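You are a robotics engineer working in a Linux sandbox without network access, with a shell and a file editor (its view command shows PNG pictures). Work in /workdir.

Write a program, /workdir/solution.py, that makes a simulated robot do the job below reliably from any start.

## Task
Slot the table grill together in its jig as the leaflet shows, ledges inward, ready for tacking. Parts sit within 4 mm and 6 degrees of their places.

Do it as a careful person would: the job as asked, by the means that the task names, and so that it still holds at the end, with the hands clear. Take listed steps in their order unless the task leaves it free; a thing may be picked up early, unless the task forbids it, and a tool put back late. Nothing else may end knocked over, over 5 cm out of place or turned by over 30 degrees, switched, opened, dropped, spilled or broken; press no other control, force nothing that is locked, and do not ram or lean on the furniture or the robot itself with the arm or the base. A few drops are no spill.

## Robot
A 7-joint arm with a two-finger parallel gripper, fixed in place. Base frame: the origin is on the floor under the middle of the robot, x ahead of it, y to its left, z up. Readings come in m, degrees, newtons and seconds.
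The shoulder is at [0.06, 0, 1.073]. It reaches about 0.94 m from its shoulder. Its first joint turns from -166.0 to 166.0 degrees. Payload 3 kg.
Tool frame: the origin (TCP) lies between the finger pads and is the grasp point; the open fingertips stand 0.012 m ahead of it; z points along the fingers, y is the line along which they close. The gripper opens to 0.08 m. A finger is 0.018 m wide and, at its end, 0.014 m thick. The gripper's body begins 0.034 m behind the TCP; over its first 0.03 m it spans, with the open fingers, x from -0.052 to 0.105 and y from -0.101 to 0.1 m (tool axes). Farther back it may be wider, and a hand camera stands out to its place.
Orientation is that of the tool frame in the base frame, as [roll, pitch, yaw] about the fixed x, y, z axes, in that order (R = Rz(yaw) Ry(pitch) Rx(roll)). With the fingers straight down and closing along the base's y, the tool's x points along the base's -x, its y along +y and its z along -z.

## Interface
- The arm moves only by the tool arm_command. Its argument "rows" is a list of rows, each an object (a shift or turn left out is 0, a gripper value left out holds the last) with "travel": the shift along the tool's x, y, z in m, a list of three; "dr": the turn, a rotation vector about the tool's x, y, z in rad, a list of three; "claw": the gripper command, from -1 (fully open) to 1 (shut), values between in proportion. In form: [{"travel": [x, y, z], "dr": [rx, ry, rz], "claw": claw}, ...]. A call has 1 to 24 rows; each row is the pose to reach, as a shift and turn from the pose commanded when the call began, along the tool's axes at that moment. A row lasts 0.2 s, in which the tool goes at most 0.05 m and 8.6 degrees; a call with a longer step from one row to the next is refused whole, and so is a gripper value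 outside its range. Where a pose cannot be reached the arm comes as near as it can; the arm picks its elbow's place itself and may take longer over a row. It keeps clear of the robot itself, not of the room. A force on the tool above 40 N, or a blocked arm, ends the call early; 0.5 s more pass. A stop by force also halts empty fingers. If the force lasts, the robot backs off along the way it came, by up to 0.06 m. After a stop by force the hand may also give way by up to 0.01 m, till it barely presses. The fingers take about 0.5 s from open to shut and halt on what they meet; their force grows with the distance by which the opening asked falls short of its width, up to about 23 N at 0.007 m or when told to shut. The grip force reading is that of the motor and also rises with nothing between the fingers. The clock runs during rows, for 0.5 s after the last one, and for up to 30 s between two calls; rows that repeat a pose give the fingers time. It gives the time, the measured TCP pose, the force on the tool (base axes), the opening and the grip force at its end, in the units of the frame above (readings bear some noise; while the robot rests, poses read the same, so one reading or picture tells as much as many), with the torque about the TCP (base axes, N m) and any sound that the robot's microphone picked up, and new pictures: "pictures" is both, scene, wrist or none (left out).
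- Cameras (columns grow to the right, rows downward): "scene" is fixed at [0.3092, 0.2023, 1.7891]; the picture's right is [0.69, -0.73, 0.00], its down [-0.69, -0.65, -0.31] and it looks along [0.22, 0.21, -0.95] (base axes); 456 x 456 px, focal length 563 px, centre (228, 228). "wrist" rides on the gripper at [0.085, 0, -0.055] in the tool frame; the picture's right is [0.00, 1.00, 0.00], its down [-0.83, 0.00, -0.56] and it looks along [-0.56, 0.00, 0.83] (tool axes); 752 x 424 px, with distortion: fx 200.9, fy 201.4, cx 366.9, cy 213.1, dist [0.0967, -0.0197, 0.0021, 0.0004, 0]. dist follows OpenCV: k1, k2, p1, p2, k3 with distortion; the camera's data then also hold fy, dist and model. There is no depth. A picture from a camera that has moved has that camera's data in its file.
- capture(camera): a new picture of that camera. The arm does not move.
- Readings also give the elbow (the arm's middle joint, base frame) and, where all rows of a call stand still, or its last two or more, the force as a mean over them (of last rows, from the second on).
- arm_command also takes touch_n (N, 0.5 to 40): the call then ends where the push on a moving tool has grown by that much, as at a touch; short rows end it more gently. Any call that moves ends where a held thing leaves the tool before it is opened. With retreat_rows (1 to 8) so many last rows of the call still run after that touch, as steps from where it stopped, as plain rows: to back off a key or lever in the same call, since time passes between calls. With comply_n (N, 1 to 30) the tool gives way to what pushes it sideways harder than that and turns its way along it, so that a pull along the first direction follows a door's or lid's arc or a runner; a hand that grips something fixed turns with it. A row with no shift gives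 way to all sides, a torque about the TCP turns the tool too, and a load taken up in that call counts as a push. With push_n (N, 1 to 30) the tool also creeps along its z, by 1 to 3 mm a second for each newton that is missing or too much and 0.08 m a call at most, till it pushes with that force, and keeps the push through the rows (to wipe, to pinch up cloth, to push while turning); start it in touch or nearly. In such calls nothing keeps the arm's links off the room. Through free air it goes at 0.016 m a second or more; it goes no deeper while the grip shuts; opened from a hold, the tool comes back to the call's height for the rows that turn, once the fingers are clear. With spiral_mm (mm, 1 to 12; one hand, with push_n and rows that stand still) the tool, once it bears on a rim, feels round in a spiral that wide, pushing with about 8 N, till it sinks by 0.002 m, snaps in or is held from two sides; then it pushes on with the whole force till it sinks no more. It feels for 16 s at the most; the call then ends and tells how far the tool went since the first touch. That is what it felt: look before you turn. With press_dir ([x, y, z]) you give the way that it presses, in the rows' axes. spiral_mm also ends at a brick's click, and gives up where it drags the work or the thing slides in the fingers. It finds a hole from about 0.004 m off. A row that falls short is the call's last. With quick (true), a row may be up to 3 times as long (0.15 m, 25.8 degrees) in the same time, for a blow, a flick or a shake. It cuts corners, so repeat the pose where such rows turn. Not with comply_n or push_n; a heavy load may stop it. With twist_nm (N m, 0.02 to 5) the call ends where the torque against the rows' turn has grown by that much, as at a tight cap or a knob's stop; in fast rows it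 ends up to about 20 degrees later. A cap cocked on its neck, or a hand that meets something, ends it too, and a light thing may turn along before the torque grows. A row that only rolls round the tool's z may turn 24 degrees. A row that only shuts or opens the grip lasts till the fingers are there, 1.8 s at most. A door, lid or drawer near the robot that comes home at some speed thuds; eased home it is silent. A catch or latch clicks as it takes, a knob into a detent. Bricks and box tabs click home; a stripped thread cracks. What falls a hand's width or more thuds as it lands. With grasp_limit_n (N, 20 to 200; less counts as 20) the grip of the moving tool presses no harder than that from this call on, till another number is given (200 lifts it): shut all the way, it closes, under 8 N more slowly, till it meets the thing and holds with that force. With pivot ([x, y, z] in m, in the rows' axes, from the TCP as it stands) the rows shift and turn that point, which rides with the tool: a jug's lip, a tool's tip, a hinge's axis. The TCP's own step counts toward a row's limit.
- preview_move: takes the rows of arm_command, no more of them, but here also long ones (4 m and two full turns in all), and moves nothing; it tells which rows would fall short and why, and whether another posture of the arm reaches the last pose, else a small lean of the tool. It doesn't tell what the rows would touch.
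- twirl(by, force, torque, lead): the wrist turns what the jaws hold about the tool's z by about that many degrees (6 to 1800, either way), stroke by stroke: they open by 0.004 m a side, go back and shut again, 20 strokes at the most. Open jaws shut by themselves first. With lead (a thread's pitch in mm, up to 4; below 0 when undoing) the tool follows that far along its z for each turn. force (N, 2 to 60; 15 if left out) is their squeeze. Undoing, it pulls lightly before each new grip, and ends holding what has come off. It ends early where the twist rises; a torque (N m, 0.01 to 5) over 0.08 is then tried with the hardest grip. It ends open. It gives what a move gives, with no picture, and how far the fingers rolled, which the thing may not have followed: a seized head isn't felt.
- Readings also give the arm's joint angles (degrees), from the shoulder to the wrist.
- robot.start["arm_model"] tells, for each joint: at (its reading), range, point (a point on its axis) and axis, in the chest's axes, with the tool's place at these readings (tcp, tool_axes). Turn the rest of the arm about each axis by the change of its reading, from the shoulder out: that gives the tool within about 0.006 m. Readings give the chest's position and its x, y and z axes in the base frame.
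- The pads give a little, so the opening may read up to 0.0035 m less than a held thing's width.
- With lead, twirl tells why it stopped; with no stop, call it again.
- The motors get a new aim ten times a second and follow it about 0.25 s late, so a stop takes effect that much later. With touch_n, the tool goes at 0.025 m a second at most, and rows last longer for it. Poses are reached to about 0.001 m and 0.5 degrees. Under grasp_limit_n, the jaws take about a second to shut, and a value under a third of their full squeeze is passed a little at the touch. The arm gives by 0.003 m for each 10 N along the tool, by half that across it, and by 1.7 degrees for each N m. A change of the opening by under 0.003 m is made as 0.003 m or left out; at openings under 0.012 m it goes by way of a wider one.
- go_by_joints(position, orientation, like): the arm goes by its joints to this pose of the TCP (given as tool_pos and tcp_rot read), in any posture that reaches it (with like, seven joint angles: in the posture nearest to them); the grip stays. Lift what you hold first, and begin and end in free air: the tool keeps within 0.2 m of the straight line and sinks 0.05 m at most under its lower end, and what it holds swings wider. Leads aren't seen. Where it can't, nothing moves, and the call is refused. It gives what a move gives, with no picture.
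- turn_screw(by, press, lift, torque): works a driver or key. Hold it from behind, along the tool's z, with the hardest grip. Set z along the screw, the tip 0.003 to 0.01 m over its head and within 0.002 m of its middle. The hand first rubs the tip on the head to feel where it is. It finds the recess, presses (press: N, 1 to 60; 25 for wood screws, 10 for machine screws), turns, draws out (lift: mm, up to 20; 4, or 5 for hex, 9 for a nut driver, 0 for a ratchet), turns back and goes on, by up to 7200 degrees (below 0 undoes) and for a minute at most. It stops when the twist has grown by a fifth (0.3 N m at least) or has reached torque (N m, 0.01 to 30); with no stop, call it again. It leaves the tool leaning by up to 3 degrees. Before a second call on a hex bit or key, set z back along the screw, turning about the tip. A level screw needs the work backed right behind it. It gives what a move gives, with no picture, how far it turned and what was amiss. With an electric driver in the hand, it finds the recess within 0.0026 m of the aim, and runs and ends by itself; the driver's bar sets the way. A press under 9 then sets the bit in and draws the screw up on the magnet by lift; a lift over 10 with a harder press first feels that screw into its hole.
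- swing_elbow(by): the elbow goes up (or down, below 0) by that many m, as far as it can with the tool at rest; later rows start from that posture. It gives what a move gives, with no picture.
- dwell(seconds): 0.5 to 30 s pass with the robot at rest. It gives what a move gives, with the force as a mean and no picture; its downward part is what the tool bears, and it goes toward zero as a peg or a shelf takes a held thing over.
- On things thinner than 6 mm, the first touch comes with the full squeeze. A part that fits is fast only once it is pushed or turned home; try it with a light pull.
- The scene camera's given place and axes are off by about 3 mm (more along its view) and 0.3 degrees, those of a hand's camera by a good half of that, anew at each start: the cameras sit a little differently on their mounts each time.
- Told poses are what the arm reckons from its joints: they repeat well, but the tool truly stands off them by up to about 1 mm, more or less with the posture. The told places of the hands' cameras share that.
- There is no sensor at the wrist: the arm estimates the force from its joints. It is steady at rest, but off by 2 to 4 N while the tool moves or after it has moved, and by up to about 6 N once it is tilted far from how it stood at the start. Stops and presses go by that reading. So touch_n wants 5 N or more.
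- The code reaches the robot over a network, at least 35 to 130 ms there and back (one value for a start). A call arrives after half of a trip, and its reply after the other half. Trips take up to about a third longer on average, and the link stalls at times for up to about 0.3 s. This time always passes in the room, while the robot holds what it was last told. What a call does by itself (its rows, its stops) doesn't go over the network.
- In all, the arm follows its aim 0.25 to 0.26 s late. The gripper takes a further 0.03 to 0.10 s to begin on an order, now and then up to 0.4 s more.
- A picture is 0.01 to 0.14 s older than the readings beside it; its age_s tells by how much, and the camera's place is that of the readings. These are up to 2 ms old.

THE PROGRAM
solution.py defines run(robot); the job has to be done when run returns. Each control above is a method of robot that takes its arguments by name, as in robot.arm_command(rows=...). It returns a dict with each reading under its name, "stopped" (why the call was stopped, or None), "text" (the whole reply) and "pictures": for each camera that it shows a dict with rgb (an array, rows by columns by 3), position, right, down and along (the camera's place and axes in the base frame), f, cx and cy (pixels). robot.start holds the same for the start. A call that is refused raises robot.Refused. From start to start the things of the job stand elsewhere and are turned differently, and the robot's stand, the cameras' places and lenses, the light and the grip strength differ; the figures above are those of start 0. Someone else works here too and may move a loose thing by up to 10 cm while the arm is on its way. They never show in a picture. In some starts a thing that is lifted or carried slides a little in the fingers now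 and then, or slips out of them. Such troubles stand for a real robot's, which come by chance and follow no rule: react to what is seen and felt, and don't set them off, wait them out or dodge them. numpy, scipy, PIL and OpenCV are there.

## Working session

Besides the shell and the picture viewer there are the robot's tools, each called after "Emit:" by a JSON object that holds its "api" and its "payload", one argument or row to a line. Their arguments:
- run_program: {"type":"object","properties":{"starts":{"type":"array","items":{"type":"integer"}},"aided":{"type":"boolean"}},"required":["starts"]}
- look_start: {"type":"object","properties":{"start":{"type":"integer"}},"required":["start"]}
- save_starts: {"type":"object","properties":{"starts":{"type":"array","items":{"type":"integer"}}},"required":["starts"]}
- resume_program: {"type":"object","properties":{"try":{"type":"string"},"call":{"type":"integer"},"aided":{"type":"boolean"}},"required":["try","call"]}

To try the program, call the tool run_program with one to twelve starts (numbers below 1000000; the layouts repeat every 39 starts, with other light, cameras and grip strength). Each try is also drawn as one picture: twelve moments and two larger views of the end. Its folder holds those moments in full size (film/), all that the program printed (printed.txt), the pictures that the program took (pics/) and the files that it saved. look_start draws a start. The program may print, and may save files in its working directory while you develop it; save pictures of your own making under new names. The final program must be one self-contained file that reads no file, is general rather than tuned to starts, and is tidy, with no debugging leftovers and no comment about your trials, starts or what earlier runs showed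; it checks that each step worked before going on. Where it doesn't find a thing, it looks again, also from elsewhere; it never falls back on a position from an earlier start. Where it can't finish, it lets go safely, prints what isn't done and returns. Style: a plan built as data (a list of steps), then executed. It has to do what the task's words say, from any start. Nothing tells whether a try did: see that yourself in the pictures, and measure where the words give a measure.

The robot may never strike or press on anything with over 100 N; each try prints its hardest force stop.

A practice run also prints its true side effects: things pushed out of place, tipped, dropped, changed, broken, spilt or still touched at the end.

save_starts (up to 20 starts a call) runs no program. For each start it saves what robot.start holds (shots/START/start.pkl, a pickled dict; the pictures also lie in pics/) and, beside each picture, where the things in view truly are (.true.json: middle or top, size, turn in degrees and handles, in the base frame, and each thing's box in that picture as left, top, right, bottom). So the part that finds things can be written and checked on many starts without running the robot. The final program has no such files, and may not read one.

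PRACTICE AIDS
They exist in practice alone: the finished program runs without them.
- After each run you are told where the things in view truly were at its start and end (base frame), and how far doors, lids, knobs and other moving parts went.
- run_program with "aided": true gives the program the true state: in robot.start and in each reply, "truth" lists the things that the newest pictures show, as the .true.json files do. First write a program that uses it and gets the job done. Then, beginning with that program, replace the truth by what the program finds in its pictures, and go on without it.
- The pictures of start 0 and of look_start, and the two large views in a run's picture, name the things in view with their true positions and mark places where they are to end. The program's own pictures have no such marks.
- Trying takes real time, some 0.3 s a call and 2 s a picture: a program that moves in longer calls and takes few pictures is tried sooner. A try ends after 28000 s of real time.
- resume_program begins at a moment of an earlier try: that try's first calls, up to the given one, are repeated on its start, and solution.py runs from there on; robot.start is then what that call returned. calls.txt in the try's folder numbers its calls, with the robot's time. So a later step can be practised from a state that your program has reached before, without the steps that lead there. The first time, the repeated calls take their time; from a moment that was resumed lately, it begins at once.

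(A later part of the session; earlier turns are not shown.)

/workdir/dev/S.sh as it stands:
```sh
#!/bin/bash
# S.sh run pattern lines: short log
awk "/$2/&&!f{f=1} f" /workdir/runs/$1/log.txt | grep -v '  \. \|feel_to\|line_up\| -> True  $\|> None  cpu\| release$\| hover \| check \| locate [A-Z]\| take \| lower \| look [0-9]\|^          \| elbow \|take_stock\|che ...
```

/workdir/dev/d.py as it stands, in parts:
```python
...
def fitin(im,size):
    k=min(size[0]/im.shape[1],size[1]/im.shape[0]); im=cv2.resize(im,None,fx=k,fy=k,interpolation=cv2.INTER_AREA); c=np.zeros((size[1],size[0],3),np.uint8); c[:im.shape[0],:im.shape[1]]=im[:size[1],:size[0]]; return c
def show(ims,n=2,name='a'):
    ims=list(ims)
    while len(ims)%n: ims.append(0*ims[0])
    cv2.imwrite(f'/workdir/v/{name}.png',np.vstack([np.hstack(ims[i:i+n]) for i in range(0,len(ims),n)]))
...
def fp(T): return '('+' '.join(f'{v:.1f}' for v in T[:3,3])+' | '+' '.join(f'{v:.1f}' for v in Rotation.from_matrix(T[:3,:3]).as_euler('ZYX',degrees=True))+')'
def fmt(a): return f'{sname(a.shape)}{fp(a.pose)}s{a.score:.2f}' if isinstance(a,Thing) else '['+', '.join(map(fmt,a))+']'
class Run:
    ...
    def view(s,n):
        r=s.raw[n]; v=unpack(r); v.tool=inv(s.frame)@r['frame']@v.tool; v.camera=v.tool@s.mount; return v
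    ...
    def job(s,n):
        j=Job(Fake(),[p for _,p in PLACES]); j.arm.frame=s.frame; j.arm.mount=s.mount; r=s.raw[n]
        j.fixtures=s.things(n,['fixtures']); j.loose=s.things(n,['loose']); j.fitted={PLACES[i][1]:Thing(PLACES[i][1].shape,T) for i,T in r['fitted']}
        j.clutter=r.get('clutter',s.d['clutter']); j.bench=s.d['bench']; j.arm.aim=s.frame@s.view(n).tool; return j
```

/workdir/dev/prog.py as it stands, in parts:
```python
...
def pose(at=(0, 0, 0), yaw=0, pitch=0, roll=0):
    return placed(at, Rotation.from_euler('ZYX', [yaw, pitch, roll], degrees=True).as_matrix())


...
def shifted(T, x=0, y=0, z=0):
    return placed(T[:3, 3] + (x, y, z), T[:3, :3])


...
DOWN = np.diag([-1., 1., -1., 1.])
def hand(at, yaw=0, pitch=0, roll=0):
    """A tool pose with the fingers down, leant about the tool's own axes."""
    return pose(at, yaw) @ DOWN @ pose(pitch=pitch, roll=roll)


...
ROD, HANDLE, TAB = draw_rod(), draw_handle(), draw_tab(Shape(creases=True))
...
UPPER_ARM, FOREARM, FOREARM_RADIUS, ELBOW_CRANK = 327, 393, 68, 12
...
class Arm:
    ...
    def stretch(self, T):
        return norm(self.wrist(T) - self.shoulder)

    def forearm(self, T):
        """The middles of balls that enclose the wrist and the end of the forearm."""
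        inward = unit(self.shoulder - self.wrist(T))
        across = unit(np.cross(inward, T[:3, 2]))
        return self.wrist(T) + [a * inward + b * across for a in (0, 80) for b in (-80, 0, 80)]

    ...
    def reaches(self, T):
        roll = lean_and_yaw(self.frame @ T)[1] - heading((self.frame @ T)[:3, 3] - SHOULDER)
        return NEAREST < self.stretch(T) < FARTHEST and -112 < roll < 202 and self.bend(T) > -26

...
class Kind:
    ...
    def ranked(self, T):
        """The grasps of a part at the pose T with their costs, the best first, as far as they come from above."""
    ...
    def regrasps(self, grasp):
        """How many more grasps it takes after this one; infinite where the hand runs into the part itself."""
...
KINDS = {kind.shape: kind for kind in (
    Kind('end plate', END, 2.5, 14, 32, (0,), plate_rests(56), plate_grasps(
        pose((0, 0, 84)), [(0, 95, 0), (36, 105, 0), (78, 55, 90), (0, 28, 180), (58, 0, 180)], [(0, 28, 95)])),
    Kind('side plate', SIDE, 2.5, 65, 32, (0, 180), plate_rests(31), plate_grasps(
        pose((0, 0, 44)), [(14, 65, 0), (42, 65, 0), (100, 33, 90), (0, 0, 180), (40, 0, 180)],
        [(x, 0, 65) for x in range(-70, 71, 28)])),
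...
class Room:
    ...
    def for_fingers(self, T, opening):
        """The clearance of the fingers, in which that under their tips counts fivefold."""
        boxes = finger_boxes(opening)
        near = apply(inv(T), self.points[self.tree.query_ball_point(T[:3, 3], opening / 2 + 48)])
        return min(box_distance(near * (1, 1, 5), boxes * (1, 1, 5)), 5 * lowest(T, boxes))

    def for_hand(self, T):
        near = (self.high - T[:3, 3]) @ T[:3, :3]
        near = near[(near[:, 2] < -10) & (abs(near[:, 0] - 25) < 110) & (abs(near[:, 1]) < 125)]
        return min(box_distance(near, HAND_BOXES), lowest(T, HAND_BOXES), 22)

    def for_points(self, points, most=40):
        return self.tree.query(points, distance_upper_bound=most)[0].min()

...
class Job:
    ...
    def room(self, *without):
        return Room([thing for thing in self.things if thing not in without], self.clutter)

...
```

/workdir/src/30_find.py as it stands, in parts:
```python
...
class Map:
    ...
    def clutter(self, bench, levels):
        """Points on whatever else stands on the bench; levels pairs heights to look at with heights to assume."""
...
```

Emit:
{"api": "run_program", "payload": {
  "starts": [234,238,239,240,242,243,245,254],
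  "aided": false
}}

```text
start 234: the program ran to its end; ended at 620 s after 298 calls; force stops 0; side effects: none; picture: runs/033_start234/film.png
truly, at the start (base frame, m): end plate middle [0.358, 0.568, 0.798], turned 45.0 degrees; side plate middle [0.296, 0.631, 0.778], turned 45.0 degrees; grill handle middle [0.287, 0.408, 0.752], turned 55.0 degrees; end plate middle [0.388, 0.538, 0.798], turned 45.0 degrees; side plate middle [0.326, 0.6, 0.778], turned 45.0 degrees; grill handle middle [0.364, 0.333, 0.752], turned -104.0 degrees; charcoal plate middle [0.758, 0.31, 0.754], turned 8.0 degrees; grill rod middle [0.541, 0.237, 0.76], turned 45.0 degrees; grill rod middle [0.569, 0.209, 0.76], turned 45.0 degrees; grill rod middle [0.528, 0.421, 0.753], turned 153.0 degrees; grill rod middle [0.609, 0.509, 0.751], turned 177.0 degrees; grill rod middle [0.661, 0.105, 0.745], turned -135.0 degrees
truly, at the end (base frame, m): end plate middle [0.467, 0.487, 0.8], turned -135.0 degrees; side plate middle [0.477, 0.392, 0.82], turned 135.0 degrees; grill handle middle [0.594, 0.36, 0.84], turned -45.0 degrees; end plate middle [0.572, 0.382, 0.8], turned 45.0 degrees; side plate middle [0.562, 0.477, 0.82], turned 135.0 degrees; grill handle middle [0.445, 0.508, 0.84], turned 135.0 degrees; charcoal plate middle [0.519, 0.435, 0.807], turned 135.0 degrees; grill rod middle [0.56, 0.395, 0.849], turned 45.0 degrees; grill rod middle [0.54, 0.414, 0.849], turned 45.0 degrees; grill rod middle [0.521, 0.435, 0.849], turned 45.0 degrees; grill rod middle [0.501, 0.454, 0.849], turned 45.0 degrees; grill rod middle [0.481, 0.475, 0.849], turned -135.0 degrees; leaflet middle [0.654, 0.739, 0.873], turned -41.0 degrees; long mitred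 tube middle [0.822, 0.182, 0.75], turned 45.0 degrees; short mitred tube middle [0.698, 0.059, 0.75], turned 45.0 degrees
The grill is slotted together.
time 619.5 cpu 144 views 74 calls 297

start 238: the program ran to its end; ended at 1152 s after 521 calls; force stops 3, the hardest at 41 N; side effects: none; picture: runs/033_start238/film.png
truly, at the start (base frame, m): end plate middle [0.287, 0.498, 0.798], turned 45.0 degrees; side plate middle [0.225, 0.56, 0.778], turned 45.0 degrees; grill handle middle [0.273, 0.291, 0.752], turned -67.0 degrees; end plate middle [0.318, 0.467, 0.798], turned 45.0 degrees; side plate middle [0.255, 0.53, 0.778], turned 45.0 degrees; grill handle middle [0.402, 0.165, 0.752], turned -60.0 degrees; charcoal plate middle [0.68, 0.245, 0.754], turned -116.0 degrees; grill rod middle [0.258, 0.213, 0.745], turned 134.0 degrees; grill rod middle [0.395, 0.379, 0.756], turned 58.0 degrees; grill rod middle [0.527, 0.11, 0.76], turned 45.0 degrees; grill rod middle [0.555, 0.081, 0.76], turned 45.0 degrees; grill rod middle [0.612, 0.0, 0.745], turned 46.0 degrees
truly, at the end (base frame, m): end plate middle [0.396, 0.416, 0.8], turned -135.0 degrees; side plate middle [0.406, 0.322, 0.82], turned 135.0 degrees; grill handle middle [0.375, 0.438, 0.84], turned 135.0 degrees; end plate middle [0.501, 0.312, 0.8], turned 45.0 degrees; side plate middle [0.492, 0.406, 0.82], turned 135.0 degrees; grill handle middle [0.523, 0.29, 0.84], turned -45.0 degrees; charcoal plate middle [0.449, 0.365, 0.807], turned -45.0 degrees; grill rod middle [0.45, 0.364, 0.849], turned 45.0 degrees; grill rod middle [0.43, 0.384, 0.849], turned 45.0 degrees; grill rod middle [0.469, 0.344, 0.849], turned 45.0 degrees; grill rod middle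 [0.489, 0.325, 0.849], turned 45.0 degrees; grill rod middle [0.409, 0.404, 0.849], turned 45.0 degrees; leaflet middle [0.739, 0.498, 0.873], turned -40.0 degrees; long mitred tube middle [0.751, 0.112, 0.75], turned 45.0 degrees; short mitred tube middle [0.627, -0.012, 0.75], turned 45.0 degrees
clear the jig: the part slipped out of the fingers
fit the charcoal plate: the part slipped out of the fingers
fit the left handle: the arm was stopped (stopped in row 11: the force on the tool passed its limit at 41 N (the readings are from after the stop); the commanded pose is now the measured one)
The grill is slotted together.
time 1152.1 cpu 362 views 150 calls 520

start 239: the program ran to its end; ended at 873 s after 388 calls; force stops 0; side effects: none; picture: runs/033_start239/film.png
truly, at the start (base frame, m): end plate middle [0.216, 0.568, 0.798], turned 45.0 degrees; side plate middle [0.154, 0.631, 0.778], turned 45.0 degrees; grill handle middle [0.148, 0.44, 0.752], turned -160.0 degrees; end plate middle [0.247, 0.538, 0.798], turned 45.0 degrees; side plate middle [0.185, 0.6, 0.778], turned 45.0 degrees; grill handle middle [0.299, 0.304, 0.752], turned 133.0 degrees; charcoal plate middle [0.579, 0.315, 0.754], turned -28.0 degrees; grill rod middle [0.588, 0.152, 0.745], turned 48.0 degrees; grill rod middle [0.496, 0.403, 0.753], turned -129.0 degrees; grill rod middle [0.359, 0.219, 0.745], turned 21.0 degrees; grill rod middle [0.484, 0.152, 0.76], turned 45.0 degrees; grill rod middle [0.492, 0.107, 0.756], turned 49.0 degrees; short mitred tube middle [0.556, 0.059, 0.75], turned 45.0 degrees; short mitred tube middle [0.593, 0.022, 0.75], turned 45.0 degrees; locating peg middle [0.649, -0.008, 0.772], turned -45.0 degrees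; locating peg middle [0.615, -0.042, 0.772], turned -45.0 degrees
truly, at the end (base frame, m): end plate middle [0.326, 0.488, 0.801], turned -135.0 degrees; side plate middle [0.336, 0.393, 0.82], turned 135.0 degrees; grill handle middle [0.304, 0.509, 0.84], turned 135.0 degrees; end plate middle [0.431, 0.383, 0.801], turned 45.0 degrees; side plate middle [0.421, 0.477, 0.82], turned 135.0 degrees; grill handle middle [0.452, 0.361, 0.84], turned -45.0 degrees; charcoal plate middle [0.38, 0.434, 0.807], turned 135.0 degrees; grill rod middle [0.359, 0.455, 0.849], turned 45.0 degrees; grill rod middle [0.379, 0.435, 0.849], turned 45.0 degrees; grill rod middle [0.339, 0.474, 0.849], turned -135.0 degrees; grill rod middle [0.399, 0.415, 0.849], turned 45.0 degrees; grill rod middle [0.419, 0.396, 0.849], turned 45.0 degrees; leaflet middle [0.543, 0.719, 0.873], turned -45.0 degrees; long mitred tube middle [0.68, 0.182, 0.75], turned 45.0 degrees; short mitred tube middle [0.556, 0.059, 0.75], turned 45.0 degrees
clear the jig: the fingers met something on their way down
fit the far side plate: the part slipped out of the fingers
fit the charcoal plate: the part slipped out of the fingers
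The grill is slotted together.
time 872.7 cpu 273 views 112 calls 387

start 240: the program ran to its end; ended at 776 s after 332 calls; force stops 0; side effects: none; picture: runs/033_start240/film.png
truly, at the start (base frame, m): end plate middle [0.358, 0.639, 0.798], turned 45.0 degrees; side plate middle [0.296, 0.701, 0.778], turned 45.0 degrees; grill handle middle [0.317, 0.441, 0.752], turned 135.0 degrees; end plate middle [0.388, 0.609, 0.798], turned 45.0 degrees; side plate middle [0.326, 0.671, 0.778], turned 45.0 degrees; grill handle middle [0.419, 0.358, 0.752], turned 164.0 degrees; charcoal plate middle [0.719, 0.381, 0.754], turned 127.0 degrees; grill rod middle [0.538, 0.552, 0.753], turned 145.0 degrees; grill rod middle [0.569, 0.279, 0.76], turned 45.0 degrees; grill rod middle [0.505, 0.185, 0.745], turned 135.0 degrees; grill rod middle [0.626, 0.223, 0.76], turned 45.0 degrees; grill rod middle [0.641, 0.145, 0.745], turned -136.0 degrees; short mitred tube middle [0.698, 0.129, 0.75], turned 45.0 degrees
truly, at the end (base frame, m): end plate middle [0.467, 0.558, 0.801], turned -135.0 degrees; side plate middle [0.477, 0.463, 0.82], turned 135.0 degrees; grill handle middle [0.446, 0.58, 0.84], turned 135.0 degrees; end plate middle [0.572, 0.453, 0.801], turned 45.0 degrees; side plate middle [0.562, 0.548, 0.82], turned 135.0 degrees; grill handle middle [0.594, 0.431, 0.84], turned -45.0 degrees; charcoal plate middle [0.52, 0.506, 0.807], turned 135.0 degrees; grill rod middle [0.54, 0.485, 0.849], turned 45.0 degrees; grill rod middle [0.56, 0.465, 0.849], turned 45.0 degrees; grill rod middle [0.501, 0.525, 0.849], turned 45.0 degrees; grill rod middle [0.52, 0.505, 0.849], turned 45.0 degrees; grill rod middle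 [0.48, 0.546, 0.849], turned -135.0 degrees; leaflet middle [0.698, 0.733, 0.873], turned -52.0 degrees; long mitred tube middle [0.822, 0.253, 0.75], turned 45.0 degrees; short mitred tube middle [0.698, 0.129, 0.75], turned 45.0 degrees
fit the right handle: the part slipped out of the fingers
The grill is slotted together.
time 775.7 cpu 184 views 92 calls 331

start 242: the program ran to its end; ended at 2269 s after 878 calls; force stops 0; side effects: none; picture: runs/033_start242/film.png
truly, at the start (base frame, m): end plate middle [0.705, 0.099, 0.798], turned 0.0 degrees; side plate middle [0.705, 0.187, 0.778], turned 0.0 degrees; grill handle middle [0.568, -0.057, 0.752], turned 162.0 degrees; end plate middle [0.705, 0.056, 0.798], turned 0.0 degrees; side plate middle [0.705, 0.144, 0.778], turned 0.0 degrees; grill handle middle [0.541, 0.07, 0.752], turned 127.0 degrees; charcoal plate middle [0.828, -0.369, 0.754], turned -87.0 degrees; grill rod middle [0.729, -0.374, 0.745], turned -95.0 degrees; grill rod middle [0.883, -0.136, 0.745], turned -51.0 degrees; grill rod middle [0.6, -0.345, 0.76], turned 0.0 degrees; grill rod middle [0.534, -0.172, 0.745], turned 49.0 degrees; grill rod middle [0.715, -0.201, 0.753], turned 53.0 degrees; job card middle [0.31, 0.42, 0.96], turned 0.0 degrees; top tool cabinet drawer middle [0.15, 0.441, 0.872], slid to 0.0 (shut 0.0, open 0.375)
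truly, at the end (base frame, m): end plate middle [0.725, -0.036, 0.8], turned -180.0 degrees; side plate middle [0.665, -0.11, 0.82], turned 90.0 degrees; grill handle middle [0.725, -0.215, 0.84], turned -90.0 degrees; end plate middle [0.725, -0.184, 0.8], turned 0.0 degrees; side plate middle [0.785, -0.11, 0.82], turned 90.0 degrees; grill handle middle [0.726, -0.005, 0.84], turned 90.0 degrees; charcoal plate middle [0.725, -0.11, 0.807], turned -90.0 degrees; grill rod middle [0.725, -0.167, 0.849], turned -180.0 degrees; grill rod middle [0.725, -0.11, 0.849], turned -180.0 degrees; grill rod middle [0.725, -0.138, 0.849], turned 0.0 degrees; grill rod middle [0.739, -0.054, 0.849], turned 0.0 degrees; grill rod middle [0.726, -0.083, 0.849], turned 0.0 degrees; short mitred tube middle [0.585, -0.502, 0.75], turned 0.0 degrees; long mitred tube middle [0.76, -0.502, 0.75], turned 0.0 degrees; short mitred tube middle [0.585, -0.554, 0.75], turned 0.0 degrees; long mitred tube middle [0.76, -0.554, 0.75], turned 0.0 degrees
truly, parts that move: top tool cabinet drawer slides from 0 (shut) to 375 (open) mm: 0 at the start, 0 to 0 on the way, 0 at the end
clear the jig: the part slipped out of the fingers
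fit rod 4: the part slipped out of the fingers
fit the right handle: the part slipped out of the fingers
fit rod 5: there is no room to grasp the rod
fit rod 5: there is no room to grasp the rod
fit rod 5: there is no room to grasp the rod
fit rod 5: there is no room to grasp the rod
fit rod 5: there is no room to grasp the rod
fit rod 5: there is no room to grasp the rod
fit rod 5: there is no room to grasp the rod
fit rod 5: there is no room to grasp the rod
fit rod 5: there is no room to grasp the rod
fit rod 5: there is no room to grasp the rod
fit rod 5: there is no room to grasp the rod
fit rod 5: there is no room to grasp the rod
fit rod 5: there is no room to grasp the rod
Not done: fit rod 5
time 2269.0 cpu 871 views 345 calls 877

start 243: the program ran to its end; ended at 1851 s after 758 calls; force stops 0; side effects: none; picture: runs/033_start243/film.png
truly, at the start (base frame, m): end plate middle [0.358, 0.568, 0.798], turned 45.0 degrees; side plate middle [0.296, 0.631, 0.778], turned 45.0 degrees; grill handle middle [0.357, 0.355, 0.752], turned -42.0 degrees; end plate middle [0.388, 0.538, 0.798], turned 45.0 degrees; side plate middle [0.326, 0.6, 0.778], turned 45.0 degrees; grill handle middle [0.45, 0.239, 0.752], turned 178.0 degrees; charcoal plate middle [0.758, 0.356, 0.754], turned -37.0 degrees; grill rod middle [0.496, 0.391, 0.753], turned 66.0 degrees; grill rod middle [0.569, 0.209, 0.76], turned 45.0 degrees; grill rod middle [0.598, 0.18, 0.76], turned 45.0 degrees; grill rod middle [0.717, 0.252, 0.745], turned 147.0 degrees; grill rod middle [0.64, 0.068, 0.745], turned -140.0 degrees
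truly, at the end (base frame, m): end plate middle [0.468, 0.488, 0.8], turned -135.0 degrees; side plate middle [0.478, 0.393, 0.82], turned 135.0 degrees; grill handle middle [0.446, 0.51, 0.84], turned 135.0 degrees; end plate middle [0.572, 0.383, 0.8], turned 45.0 degrees; side plate middle [0.562, 0.477, 0.82], turned 135.0 degrees; grill handle middle [0.594, 0.361, 0.84], turned -45.0 degrees; charcoal plate middle [0.521, 0.436, 0.807], turned -45.0 degrees; grill rod middle [0.502, 0.456, 0.849], turned 45.0 degrees; grill rod middle [0.56, 0.396, 0.849], turned 45.0 degrees; grill rod middle [0.541, 0.415, 0.849], turned 45.0 degrees; grill rod middle [0.52, 0.435, 0.849], turned 45.0 degrees; grill rod middle [0.443, 0.418, 0.822], turned 141.0 degrees; short mitred tube middle [0.698, 0.059, 0.75], turned 45.0 degrees; long mitred tube middle [0.822, 0.182, 0.75], turned 45.0 degrees; short mitred tube middle [0.735, 0.022, 0.75], turned 45.0 degrees; long mitred tube middle [0.858, 0.146, 0.75], turned 45.0 degrees
clear the jig: the part slipped out of the fingers
fit rod 1: the part slipped out of the fingers
fit rod 5: the rod is not where it was
fit rod 5: no rod was found
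fit rod 5: no rod was found
fit rod 5: no rod was found
fit rod 5: no rod was found
fit rod 5: no rod was found
fit rod 5: no rod was found
fit rod 5: no rod was found
fit rod 5: no rod was found
fit rod 5: no rod was found
fit rod 5: no rod was found
fit rod 5: no rod was found
fit rod 5: no rod was found
Not done: fit rod 5
time 1850.8 cpu 610 views 294 calls 757

start 245: the program ran to its end; ended at 588 s after 279 calls; force stops 0; side effects: none; picture: runs/033_start245/film.png
truly, at the start (base frame, m): end plate middle [0.287, 0.568, 0.798], turned 45.0 degrees; side plate middle [0.225, 0.631, 0.778], turned 45.0 degrees; grill handle middle [0.186, 0.442, 0.752], turned 108.0 degrees; end plate middle [0.318, 0.538, 0.798], turned 45.0 degrees; side plate middle [0.255, 0.6, 0.778], turned 45.0 degrees; grill handle middle [0.371, 0.248, 0.752], turned 25.0 degrees; charcoal plate middle [0.69, 0.267, 0.754], turned -142.0 degrees; grill rod middle [0.272, 0.347, 0.745], turned 83.0 degrees; grill rod middle [0.499, 0.209, 0.76], turned 45.0 degrees; grill rod middle [0.513, 0.404, 0.753], turned 174.0 degrees; grill rod middle [0.549, 0.148, 0.76], turned 45.0 degrees; grill rod middle [0.583, 0.124, 0.76], turned 45.0 degrees
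truly, at the end (base frame, m): end plate middle [0.397, 0.487, 0.8], turned -135.0 degrees; side plate middle [0.407, 0.392, 0.82], turned 135.0 degrees; grill handle middle [0.375, 0.509, 0.84], turned 135.0 degrees; end plate middle [0.501, 0.382, 0.8], turned 45.0 degrees; side plate middle [0.491, 0.477, 0.82], turned 135.0 degrees; grill handle middle [0.523, 0.361, 0.84], turned -45.0 degrees; charcoal plate middle [0.449, 0.434, 0.807], turned -45.0 degrees; grill rod middle [0.409, 0.475, 0.849], turned 45.0 degrees; grill rod middle [0.45, 0.435, 0.849], turned 45.0 degrees; grill rod middle [0.469, 0.414, 0.849], turned 45.0 degrees; grill rod middle [0.489, 0.396, 0.849], turned 45.0 degrees; grill rod middle [0.429, 0.454, 0.849], turned 45.0 degrees; leaflet middle [0.647, 0.68, 0.873], turned -43.0 degrees; long mitred tube middle [0.751, 0.182, 0.75], turned 45.0 degrees; short mitred tube middle [0.627, 0.059, 0.75], turned 45.0 degrees
The grill is slotted together.
time 587.8 cpu 138 views 70 calls 278

start 254: the program ran to its end; ended at 887 s after 417 calls; force stops 0; side effects: none; picture: runs/033_start254/film.png
truly, at the start (base frame, m): end plate middle [0.605, 0.049, 0.798], turned 0.0 degrees; side plate middle [0.605, 0.137, 0.778], turned 0.0 degrees; grill handle middle [0.472, 0.024, 0.752], turned 18.0 degrees; end plate middle [0.605, 0.006, 0.798], turned 0.0 degrees; side plate middle [0.605, 0.094, 0.778], turned 0.0 degrees; grill handle middle [0.445, -0.214, 0.752], turned -73.0 degrees; charcoal plate middle [0.727, -0.395, 0.754], turned 177.0 degrees; grill rod middle [0.617, -0.343, 0.749], turned -88.0 degrees; grill rod middle [0.749, -0.236, 0.75], turned -58.0 degrees; grill rod middle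 [0.41, -0.452, 0.745], turned -80.0 degrees; grill rod middle [0.597, -0.498, 0.745], turned -1.0 degrees; grill rod middle [0.599, -0.174, 0.753], turned 152.0 degrees; short mitred tube middle [0.485, -0.552, 0.75], turned 0.0 degrees; short mitred tube middle [0.485, -0.604, 0.75], turned 0.0 degrees; locating peg middle [0.455, -0.665, 0.772], turned -90.0 degrees; locating peg middle [0.503, -0.665, 0.772], turned -90.0 degrees
truly, at the end (base frame, m): end plate middle [0.625, -0.086, 0.8], turned 180.0 degrees; side plate middle [0.565, -0.16, 0.82], turned 90.0 degrees; grill handle middle [0.626, -0.055, 0.84], turned 90.0 degrees; end plate middle [0.625, -0.234, 0.8], turned 0.0 degrees; side plate middle [0.686, -0.16, 0.82], turned 90.0 degrees; grill handle middle [0.625, -0.265, 0.84], turned -90.0 degrees; charcoal plate middle [0.625, -0.16, 0.807], turned -90.0 degrees; grill rod middle [0.625, -0.217, 0.849], turned 180.0 degrees; grill rod middle [0.625, -0.188, 0.849], turned -180.0 degrees; grill rod middle [0.625, -0.104, 0.849], turned -180.0 degrees; grill rod middle [0.626, -0.133, 0.849], turned 0.0 degrees; grill rod middle [0.625, -0.161, 0.849], turned 0.0 degrees; leaflet middle [0.938, -0.071, 0.873], turned -87.0 degrees; long mitred tube middle [0.66, -0.552, 0.75], turned 0.0 degrees; short mitred tube middle [0.485, -0.552, 0.75], turned 0.0 degrees
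fit rod 1: the part slipped out of the fingers
fit the right handle: the part slipped out of the fingers
The grill is slotted together.
time 886.8 cpu 223 views 113 calls 416
```

```bash
cd /workdir/dev; ./S.sh 033_start242 'fit ROD.0.0 56' 42
```

```text
790 pick ROD(-191 -61 5 | 49 0 0)s1.00 G(0 0 7 | 0 0 0) o22 w9 a0 c1.1
802 put ROD(0 56 109 | 0 0 0)s0.00 10 None
807 read_grip -> None ROD(0 0 7 | -180 0 -180)s0.00 
823 pick HANDLE(-133 45 0 | 161 0 0)s0.54 G(19 0 14 | 180 0 0) o40 w25 a0 c0.1
831 put HANDLE(0 -80 89 | -90 0 0)s0.00 24 None
833 STOP r 6: the held thing left the tool tool(-143 42 83 | -2 0 0) F [-1.4, -1.1, 0.0] gap 0 []
892 strays HANDLE [-124 41.9] [HANDLE(-66 60 26 | -177 33 -1)s0.54, HANDLE(-79 59 46 | -177 34 178)s0.38]
929 strays HANDLE [-97. 59.2] [HANDLE(-66 60 26 | -177 33 -0)s0.51, HANDLE(-96 41 13 | 139 -58 -141)s0.43]
929 pick HANDLE(-66 60 26 | -177 33 -1)s0.54 G(42 0 19 | 180 10 0) o80 w70 a0 c7.4
957 put HANDLE(0 -80 89 | -90 0 0)s0.00 24 None
966 read_grip -> None HANDLE(-45 0 8 | 0 -10 -179)s0.67 
986 pick HANDLE(-168 160 0 | 127 0 0)s0.54 G(19 0 14 | 0 0 0) o40 w25 a0 c0.0
994 put HANDLE(0 80 89 | 90 0 0)s0.00 24 None
999 read_grip -> None HANDLE(19 0 13 | -179 0 179)s0.72 
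1017 inspect ROD(0 56 109 | 0 0 0)s0.00 [v132, v133] -> ROD(14 56 106 | 0 0 -0)s0.98 NO 
1020 inspect ROD(0 56 109 | 0 0 0)s0.00 [v134] -> ROD(14 56 109 | 0 0 0)s0.98 NO 
1025 inspect ROD(0 56 109 | 0 0 0)s0.00 [v134, v135, v136] -> ROD(14 56 109 | 0 0 0)s0.96 NO 
1103 strays ROD [14 56.7] [ROD(14 56 108 | 0 0 -0)s0.98, ROD(14 56 108 | 0 0 0)s0.98]
1190 strays ROD [15. 56.5] [ROD(14 56 108 | 0 0 -0)s0.98, ROD(14 56 108 | 0 0 0)s0.98]
1285 strays ROD [14 56.8] [ROD(14 56 108 | 0 0 0)s0.98, ROD(14 56 108 | 0 0 0)s0.98]
1385 strays ROD [14 56.7] [ROD(14 56 108 | 0 0 -0)s0.98, ROD(13 56 108 | 0 0 0)s0.98]
1485 strays ROD [14 56.5] [ROD(14 56 108 | 179 0 0)s0.98, ROD(13 56 108 | 0 0 -0)s0.97]
1588 strays ROD [14 56.4] [ROD(14 56 108 | 179 0 0)s0.98, ROD(14 56 108 | 0 0 0)s0.98]
1692 strays ROD [14 56.4] [ROD(13 56 108 | 0 0 0)s0.98, ROD(14 56 108 | 0 0 -0)s0.98]
1794 strays ROD [14 56.6] [ROD(14 56 108 | 179 0 0)s0.98, ROD(14 56 108 | 0 0 0)s0.98]
1886 strays ROD [14 56.3] [ROD(13 56 108 | 0 0 0)s0.98, ROD(13 56 108 | 0 0 0)s0.98]
1975 strays ROD [14 56.5] [ROD(14 56 108 | 179 0 0)s0.98, ROD(14 56 108 | 0 0 0)s0.98]
2067 strays ROD [14 56.2] [ROD(13 56 108 | 0 0 0)s0.98, ROD(14 56 108 | 0 0 0)s0.98]
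2159 strays ROD [14 56.5] [ROD(14 56 108 | 179 0 0)s0.98, ROD(14 56 108 | 0 0 0)s0.98]
2251 strays ROD [14 56.3] [ROD(14 56 108 | 0 0 -0)s0.98, ROD(14 56 108 | 0 0 0)s0.98]
2251 withdraw
```

```bash
cd /workdir/dev; ./S.sh 033_start243 'fit ROD.0.0 -56' 36
```

```text
487 pick ROD(-124 -155 19 | 0 0 0)s1.00 G(0 0 7 | 0 0 0) o22 w9 a0 c1.1
498 put ROD(0 -56 109 | 0 0 0)s0.00 10 None
500 STOP r 5: the held thing left the tool tool(-111 -145 125 | 0 0 0) F [-0.6, 0.1, -0.3] gap 0 []
553 strays ROD [-112. -145.8] [ROD(-125 -123 6 | 1 0 0)s0.87, ROD(-125 -123 5 | -178 0 0)s0.87]
594 pick ROD(-124 -194 19 | 0 0 -0)s1.00 G(0 0 7 | 0 0 0) o22 w9 a0 c1.1
605 put ROD(0 -56 109 | 0 0 0)s0.00 10 None
610 read_grip -> None ROD(0 0 5 | -180 0 -180)s0.00 
625 pick ROD(-125 -234 19 | 0 0 0)s1.00 G(12 0 2 | 0 0 -3) o22 w9 a0 c0.7
634 put ROD(0 -28 109 | 0 0 0)s0.00 10 None
639 read_grip -> None ROD(12 0 2 | -180 0 -180)s0.00 
655 pick ROD(9 -269 6 | 102 0 0)s1.00 G(0 0 7 | 0 0 0) o22 w9 a0 c1.1
669 put ROD(0 0 109 | 0 0 0)s0.00 10 None
677 read_grip -> None ROD(0 0 6 | -180 0 -180)s0.00 
693 pick ROD(-124 -123 5 | 2 0 0)s0.99 G(-12 0 7 | 0 0 0) o22 w9 a0 c1.3
706 put ROD(0 28 109 | 0 0 0)s0.00 10 None
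712 read_grip -> None ROD(-11 0 8 | -180 0 -180)s0.00 
729 pick ROD(-174 -344 5 | 174 0 0)s1.00 G(-24 0 7 | 180 0 0) o22 w9 a0 c1.8
741 put ROD(0 56 109 | 0 0 0)s0.00 10 None
747 read_grip -> None ROD(21 0 6 | 0 0 180)s0.00 
766 pick HANDLE(-171 -104 0 | 134 0 -0)s0.59 G(19 0 14 | 180 0 0) o40 w25 a0 c0.1
775 put HANDLE(0 -80 89 | -90 0 0)s0.00 24 None
783 read_grip -> None HANDLE(-18 0 13 | 0 0 -180)s0.60 
802 pick HANDLE(-106 44 0 | 179 0 -0)s0.54 G(19 0 14 | 180 0 0) o40 w25 a0 c0.1
815 put HANDLE(0 80 89 | 90 0 0)s0.00 24 None
824 read_grip -> None HANDLE(-20 0 13 | 0 -3 -179)s0.65 
841 inspect ROD(0 56 109 | 0 0 0)s0.00 [v105, v106] -> ROD(15 57 107 | -1 0 -0)s0.07 NO 
844 inspect ROD(0 56 109 | 0 0 0)s0.00 [v107] -> ROD(15 58 109 | 6 0 0)s0.14 NO 
848 inspect ROD(0 56 109 | 0 0 0)s0.00 [v107, v108, v109] -> ROD(14 55 100 | 0 -5 -0)s0.12 NO 
855 strays ROD [14 55.2] [ROD(-55 52 57 | -91 -34 0)s0.15, ROD(-46 89 16 | -90 -8 0)s0.11]
855 locate !! the rod is not where it was
907 strays ROD [14 55.3] [ROD(-18 -109 7 | -179 -1 0)s0.21, ROD(1 -14 82 | -92 -6 0)s0.18]
907 strays ROD (-10, -90) [ROD(187 -189 7 | -90 -2 0)s0.14, ROD(186 -282 5 | -88 0 0)s0.12]
990 strays ROD (-10, -90) [ROD(-21 -486 6 | 0 0 0)s0.04, ROD(-97 -488 6 | -177 -1 0)s0.02]
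1068 strays ROD (-10, -90) [ROD(-54 -487 6 | 178 -1 0)s0.04, ROD(-73 -487 6 | -177 -1 0)s0.03]
1137 strays ROD (-10, -90) [ROD(187 -189 7 | -92 -2 0)s0.13, ROD(187 -280 6 | 91 1 -0)s0.13]
1213 strays ROD (-10, -90) [ROD(185 -234 6 | 90 0 0)s0.14, ROD(186 -296 5 | -88 0 0)s0.10]
```

```bash
cd /workdir/dev; grep -A12 "pick HANDLE(-106" ../runs/033_start243/log.txt | cut -c1-150; grep -A14 "pick HANDLE(-66" ../runs/033_start242/log.txt | cut -c1-150; cat > a_.py <<'EOF'
from d import *
r=Run('033_start243')
for n in range(98,108): print(n,r.raw[n]['t'],r.raw[n]['stack'])
show([fitin(r.view(n).rgb[:,:,::-1],(752,424)) for n in (101,103,105,108)])
EOF
python a_.py
```

```text
 802.0 c347   pick HANDLE(-106.5 44.6 0.2 | 179.9 -0.1 -0.1)s0.54 G(19.5 0.0 14.5 | 180.0 0.0 0.0) o40 w25 a0 c0.1
 809.0 c348       . 24 tool(-127.2 48.9 134.6 | 10.0 0.0 0.1) F [-0.2, 1.6, 1.3] gap 39.4 0.1N J [45, 12, 3, 136, -1, 31, -5]
 811.0 c349       . 7 tool(-126.6 45.4 46.2 | -0.1 0.1 0.1) F [0.4, 1.8, 0.5] gap 39.4 0.0N J [48, 25, 0, 134, 0, 20, 3]
 811.8 c350       . 1 tool(-125.5 44.5 47.5 | -0.1 0.1 0.1) F [-1.1, 1.7, -0.7] gap 39.4 0.0N J [48, 24, 0, 134, 0, 20, 2]
 814.1 c351       . 9 tool(-125.9 44.2 15.0 | -0.1 0.1 0.1) F [0.8, -0.5, 1.8] gap 39.4 0.0N J [47, 30, 0, 133, 0, 17, 3]
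 815.3 c352       . 2 tool(-126.0 44.2 14.9 | -0.1 0.1 0.1) F [0.3, -0.6, 1.6] gap 24.8 30.1N J [47, 30, 0, 133, 0, 17, 3]
 815.3 c352  put HANDLE(0.0 80.0 89.0 | 90.0 0.0 0.0)s0.00 24 None
 815.3 c352   hover HANDLE(0.0 80.0 89.0 | 90.0 0.0 0.0)s0.00 24
 821.2 c353       . 24 tool(-236.3 68.8 142.8 | -87.0 -0.1 -0.0) F [1.1, 1.1, -3.6] gap 24.8 30.3N J [55, -3, -3, 156, 0, 27, 94]
 824.0 c354       . 11 tool(-0.3 100.5 141.9 | -89.9 -0.2 -0.0) F [0.5, 0.2, -1.4] gap 24.8 30.1N J [56, 29, -4, 107, 3, 43, 95]
 824.8 c355     look 103 tool(-0.4 100.0 142.1 | -89.9 -0.2 0.1) gap 24.8
 824.8 c355    read_grip -> None HANDLE(-20.0 0.3 13.7 | -0.2 -3.2 -179.8)s0.65  
 824.8 c355   hover -> (0.0 80.0 89.0 | 90.0 0.0 0.0)  
 929.8 c400   pick HANDLE(-66.5 60.6 26.2 | -177.4 33.3 -1.2)s0.54 G(42.6 0.0 19.2 | 180.0 10.0 0.0) o80 w70 a0 c7.4
 949.7 c401       . 11 tool(-111.4 58.1 51.2 | 2.9 -23.4 0.9) F [-0.3, -0.2, 0.5] gap 80.0 0.1N J [-15, 32, 19, 128, 68, -8, -74]
 950.5 c402       . 1 tool(-113.2 57.1 50.9 | 2.8 -23.3 0.9) F [0.2, -0.6, -0.6] gap 80.0 0.1N J [-16, 32, 19, 128, 68, -8, -75]
 951.2 c403       . 1 tool(-112.6 58.5 50.7 | 2.9 -23.3 0.9) F [0.9, -0.9, -1.1] gap 80.0 0.1N J [-16, 32, 19, 128, 68, -8, -74]
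 952.0 c404       . 1 tool(-112.2 57.1 50.6 | 2.9 -23.3 0.9) F [0.9, -0.5, -0.6] gap 80.0 0.1N J [-16, 32, 19, 128, 68, -8, -74]
 954.2 c405       . 8 tool(-112.5 58.0 21.6 | 2.8 -23.3 0.9) F [-0.8, -0.7, 0.2] gap 80.0 0.1N J [-25, 40, 29, 126, 65, -15, -76]
 956.6 c406       STOP stopped in row 8: touch tool(-111.9 58.0 16.4 | 2.9 -23.3 0.8) F [-1.5, 0.2, 1.1] gap 79.8 []
 957.8 c407       . 2 tool(-112.0 57.7 16.4 | 2.9 -23.3 0.8) F [-1.4, -0.6, 0.2] gap 69.6 36.1N J [-26, 41, 30, 126, 64, -16, -76]
 957.8 c407  take -> None  cpu 18
 957.8 c407  put HANDLE(0.0 -80.0 89.0 | -90.0 0.0 0.0)s0.00 24 None
 957.8 c407   hover HANDLE(0.0 -80.0 89.0 | -90.0 0.0 0.0)s0.00 24
 963.5 c408       . 24 tool(-71.8 -9.3 152.6 | 82.0 8.4 -3.1) F [-2.0, -0.7, -1.0] gap 69.6 36.2N J [10, 23, -21, 117, 0, 36, -91]
 966.0 c409       . 10 tool(-0.5 -124.4 144.0 | 89.9 9.7 -0.3) F [0.7, -0.6, 1.6] gap 69.6 36.1N J [-3, 39, -17, 92, 2, 46, -108]
 966.8 c410     look 126 tool(-0.5 -124.1 143.9 | 89.8 9.7 -0.2) gap 69.6
 966.8 c410    read_grip -> None HANDLE(-45.6 -0.1 8.1 | -0.4 -10.4 -179.4)s0.67  
98 766.0 ['fit', 'take', 'locate']
99 783.7 ['fit', 'put', 'hover', 'read_grip']
100 793.6 ['fit', 'check']
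101 799.2 ['fit', 'take', 'locate']
102 802.0 ['fit', 'take', 'locate']
103 824.8 ['fit', 'put', 'hover', 'read_grip']
104 835.2 ['fit', 'check']
105 839.9 ['check_grill']
106 841.8 ['check_grill']
107 844.8 ['check_grill', 'check']
```

View /workdir/v/a.png

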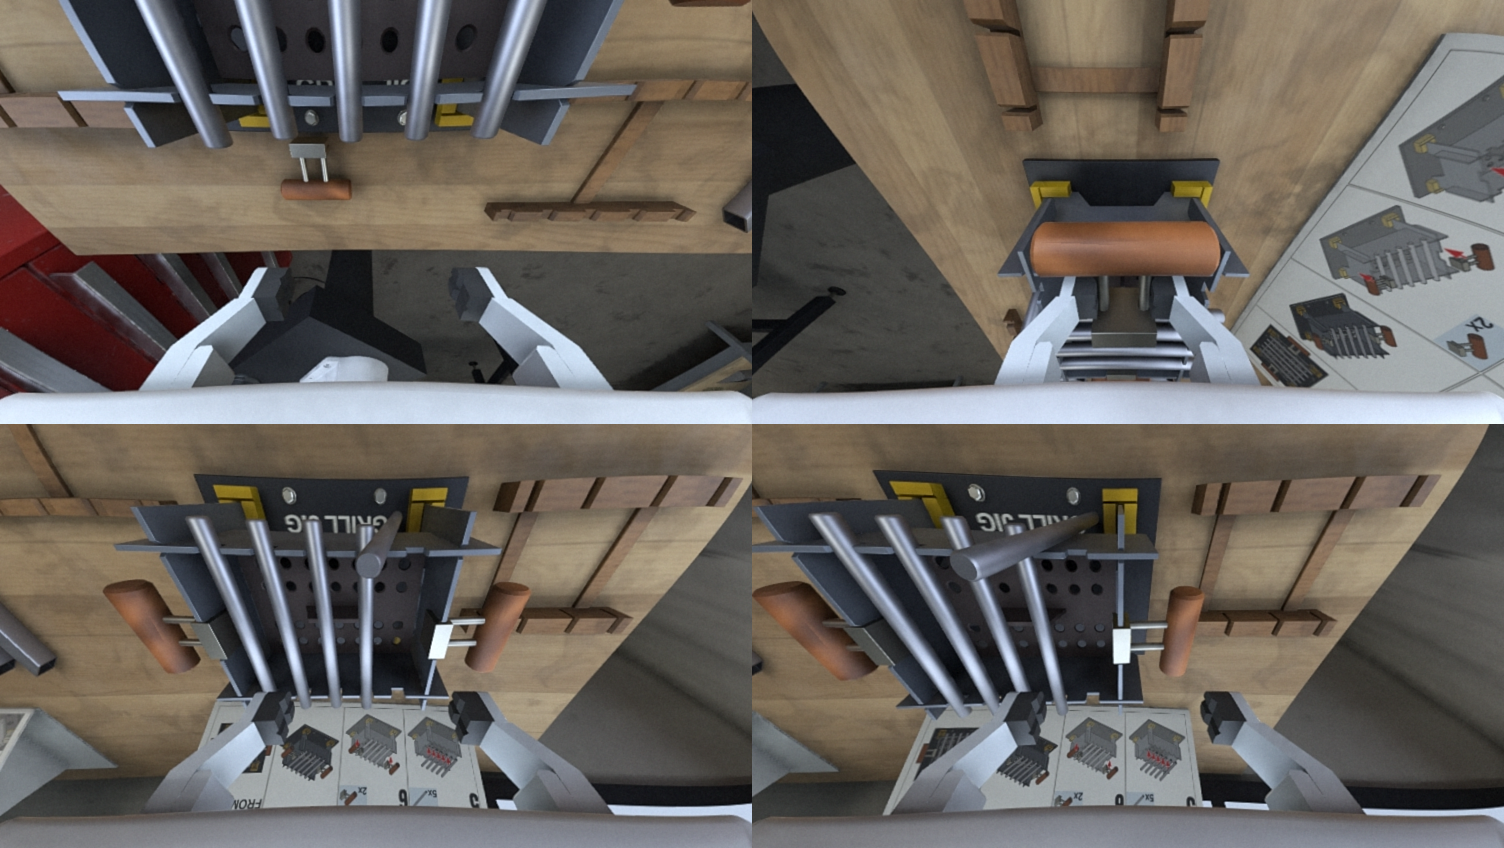

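```bash
cd /workdir/dev; cat > a_.py <<'EOF'
from d import *
for name,n,T in (('033_start243',102,hand((-126,44.5,14.5))),('033_start242',125,hand((-112,58,16.4),2.9,-23.3,0.9))):
    r=Run(name); j=r.job(n); room=j.room(*j.loose)
    print(name,r.raw[n]['stack'],[round(room.for_hand(shifted(T,z=z)),1) for z in range(0,120,10)])
r=Run('033_start242'); n=[i for i in range(137,145) if 'locate' in r.raw[i]['stack']][-1]; j=r.job(n); part=j.loose[0]; print(fmt(part)); room=j.room(part)
import collections; c=collections.Counter()
for cost,g in KINDS[ROD].ranked(part.pose):
    T=part.pose@g.pose
    why='regrasp' if KINDS[ROD].regrasps(g)==np.inf else 'fingers' if room.for_fingers(T,g.opening)<=0.8 else 'hand' if room.for_hand(T)<=1.5 else 'reach' if not all(j.arm.reaches(shifted(T,z=z)) for z in (0,40)) else 'forearm' if room.for_points(j.arm.forearm(T),99)<=FOREARM_RADIUS else 'ok'
    c[why]+=1
    if why in('ok','reach','forearm','hand') and c[why]<4: print(why,cost,fp(T@DOWN),g.opening,room.for_fingers(T,g.opening),room.for_hand(T),j.arm.stretch(T))
print(c)
q=j.clutter[(j.clutter[:,2]>60)&(abs(j.clutter[:,1]-56)<60)]; print([(z,q[q[:,2]==z,0].min().round()) for z in np.unique(q[:,2])[::3]])
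EOF
python a_.py
```

```text
033_start243 ['fit', 'take', 'locate'] [np.float64(7.7), np.float64(-2.2), np.float64(-6.8), np.float64(-6.8), np.float64(-6.8), np.float64(-4.7), np.float64(4.6), np.float64(14.6), 22, 22, 22, 22]
033_start242 ['fit', 'take', 'locate'] [np.float64(3.1), np.float64(3.1), np.float64(3.1), np.float64(3.1), np.float64(5.6), np.float64(14.8), np.float64(19.7), 22, 22, 22, 22, 22]
ROD(14.5 56.4 109.1 | -0.1 0.1 0.0)s0.00
reach 11.82326843750041 (90.7 55.6 120.4 | -0.1 20.1 3.0) 16 0.803869462386956 22 746.8563029646448
reach 11.92326843750041 (90.7 55.6 120.4 | 179.9 -20.1 -3.0) 16 0.803869462386956 22 746.8563029646448
reach 13.316612296674926 (92.7 56.2 119.7 | -0.1 30.1 -0.0) 22 3.4904202426468203 22 787.1635914005225
Counter({'fingers': 8584, 'regrasp': 988, 'reach': 148})
[(np.float64(61.0), np.float64(224.0)), (np.float64(85.0), np.float64(233.0)), (np.float64(109.0), np.float64(242.0)), (np.float64(133.0), np.float64(250.0)), (np.float64(157.0), np.float64(258.0)), (np.float64(181.0), np.float64(268.0))]
```

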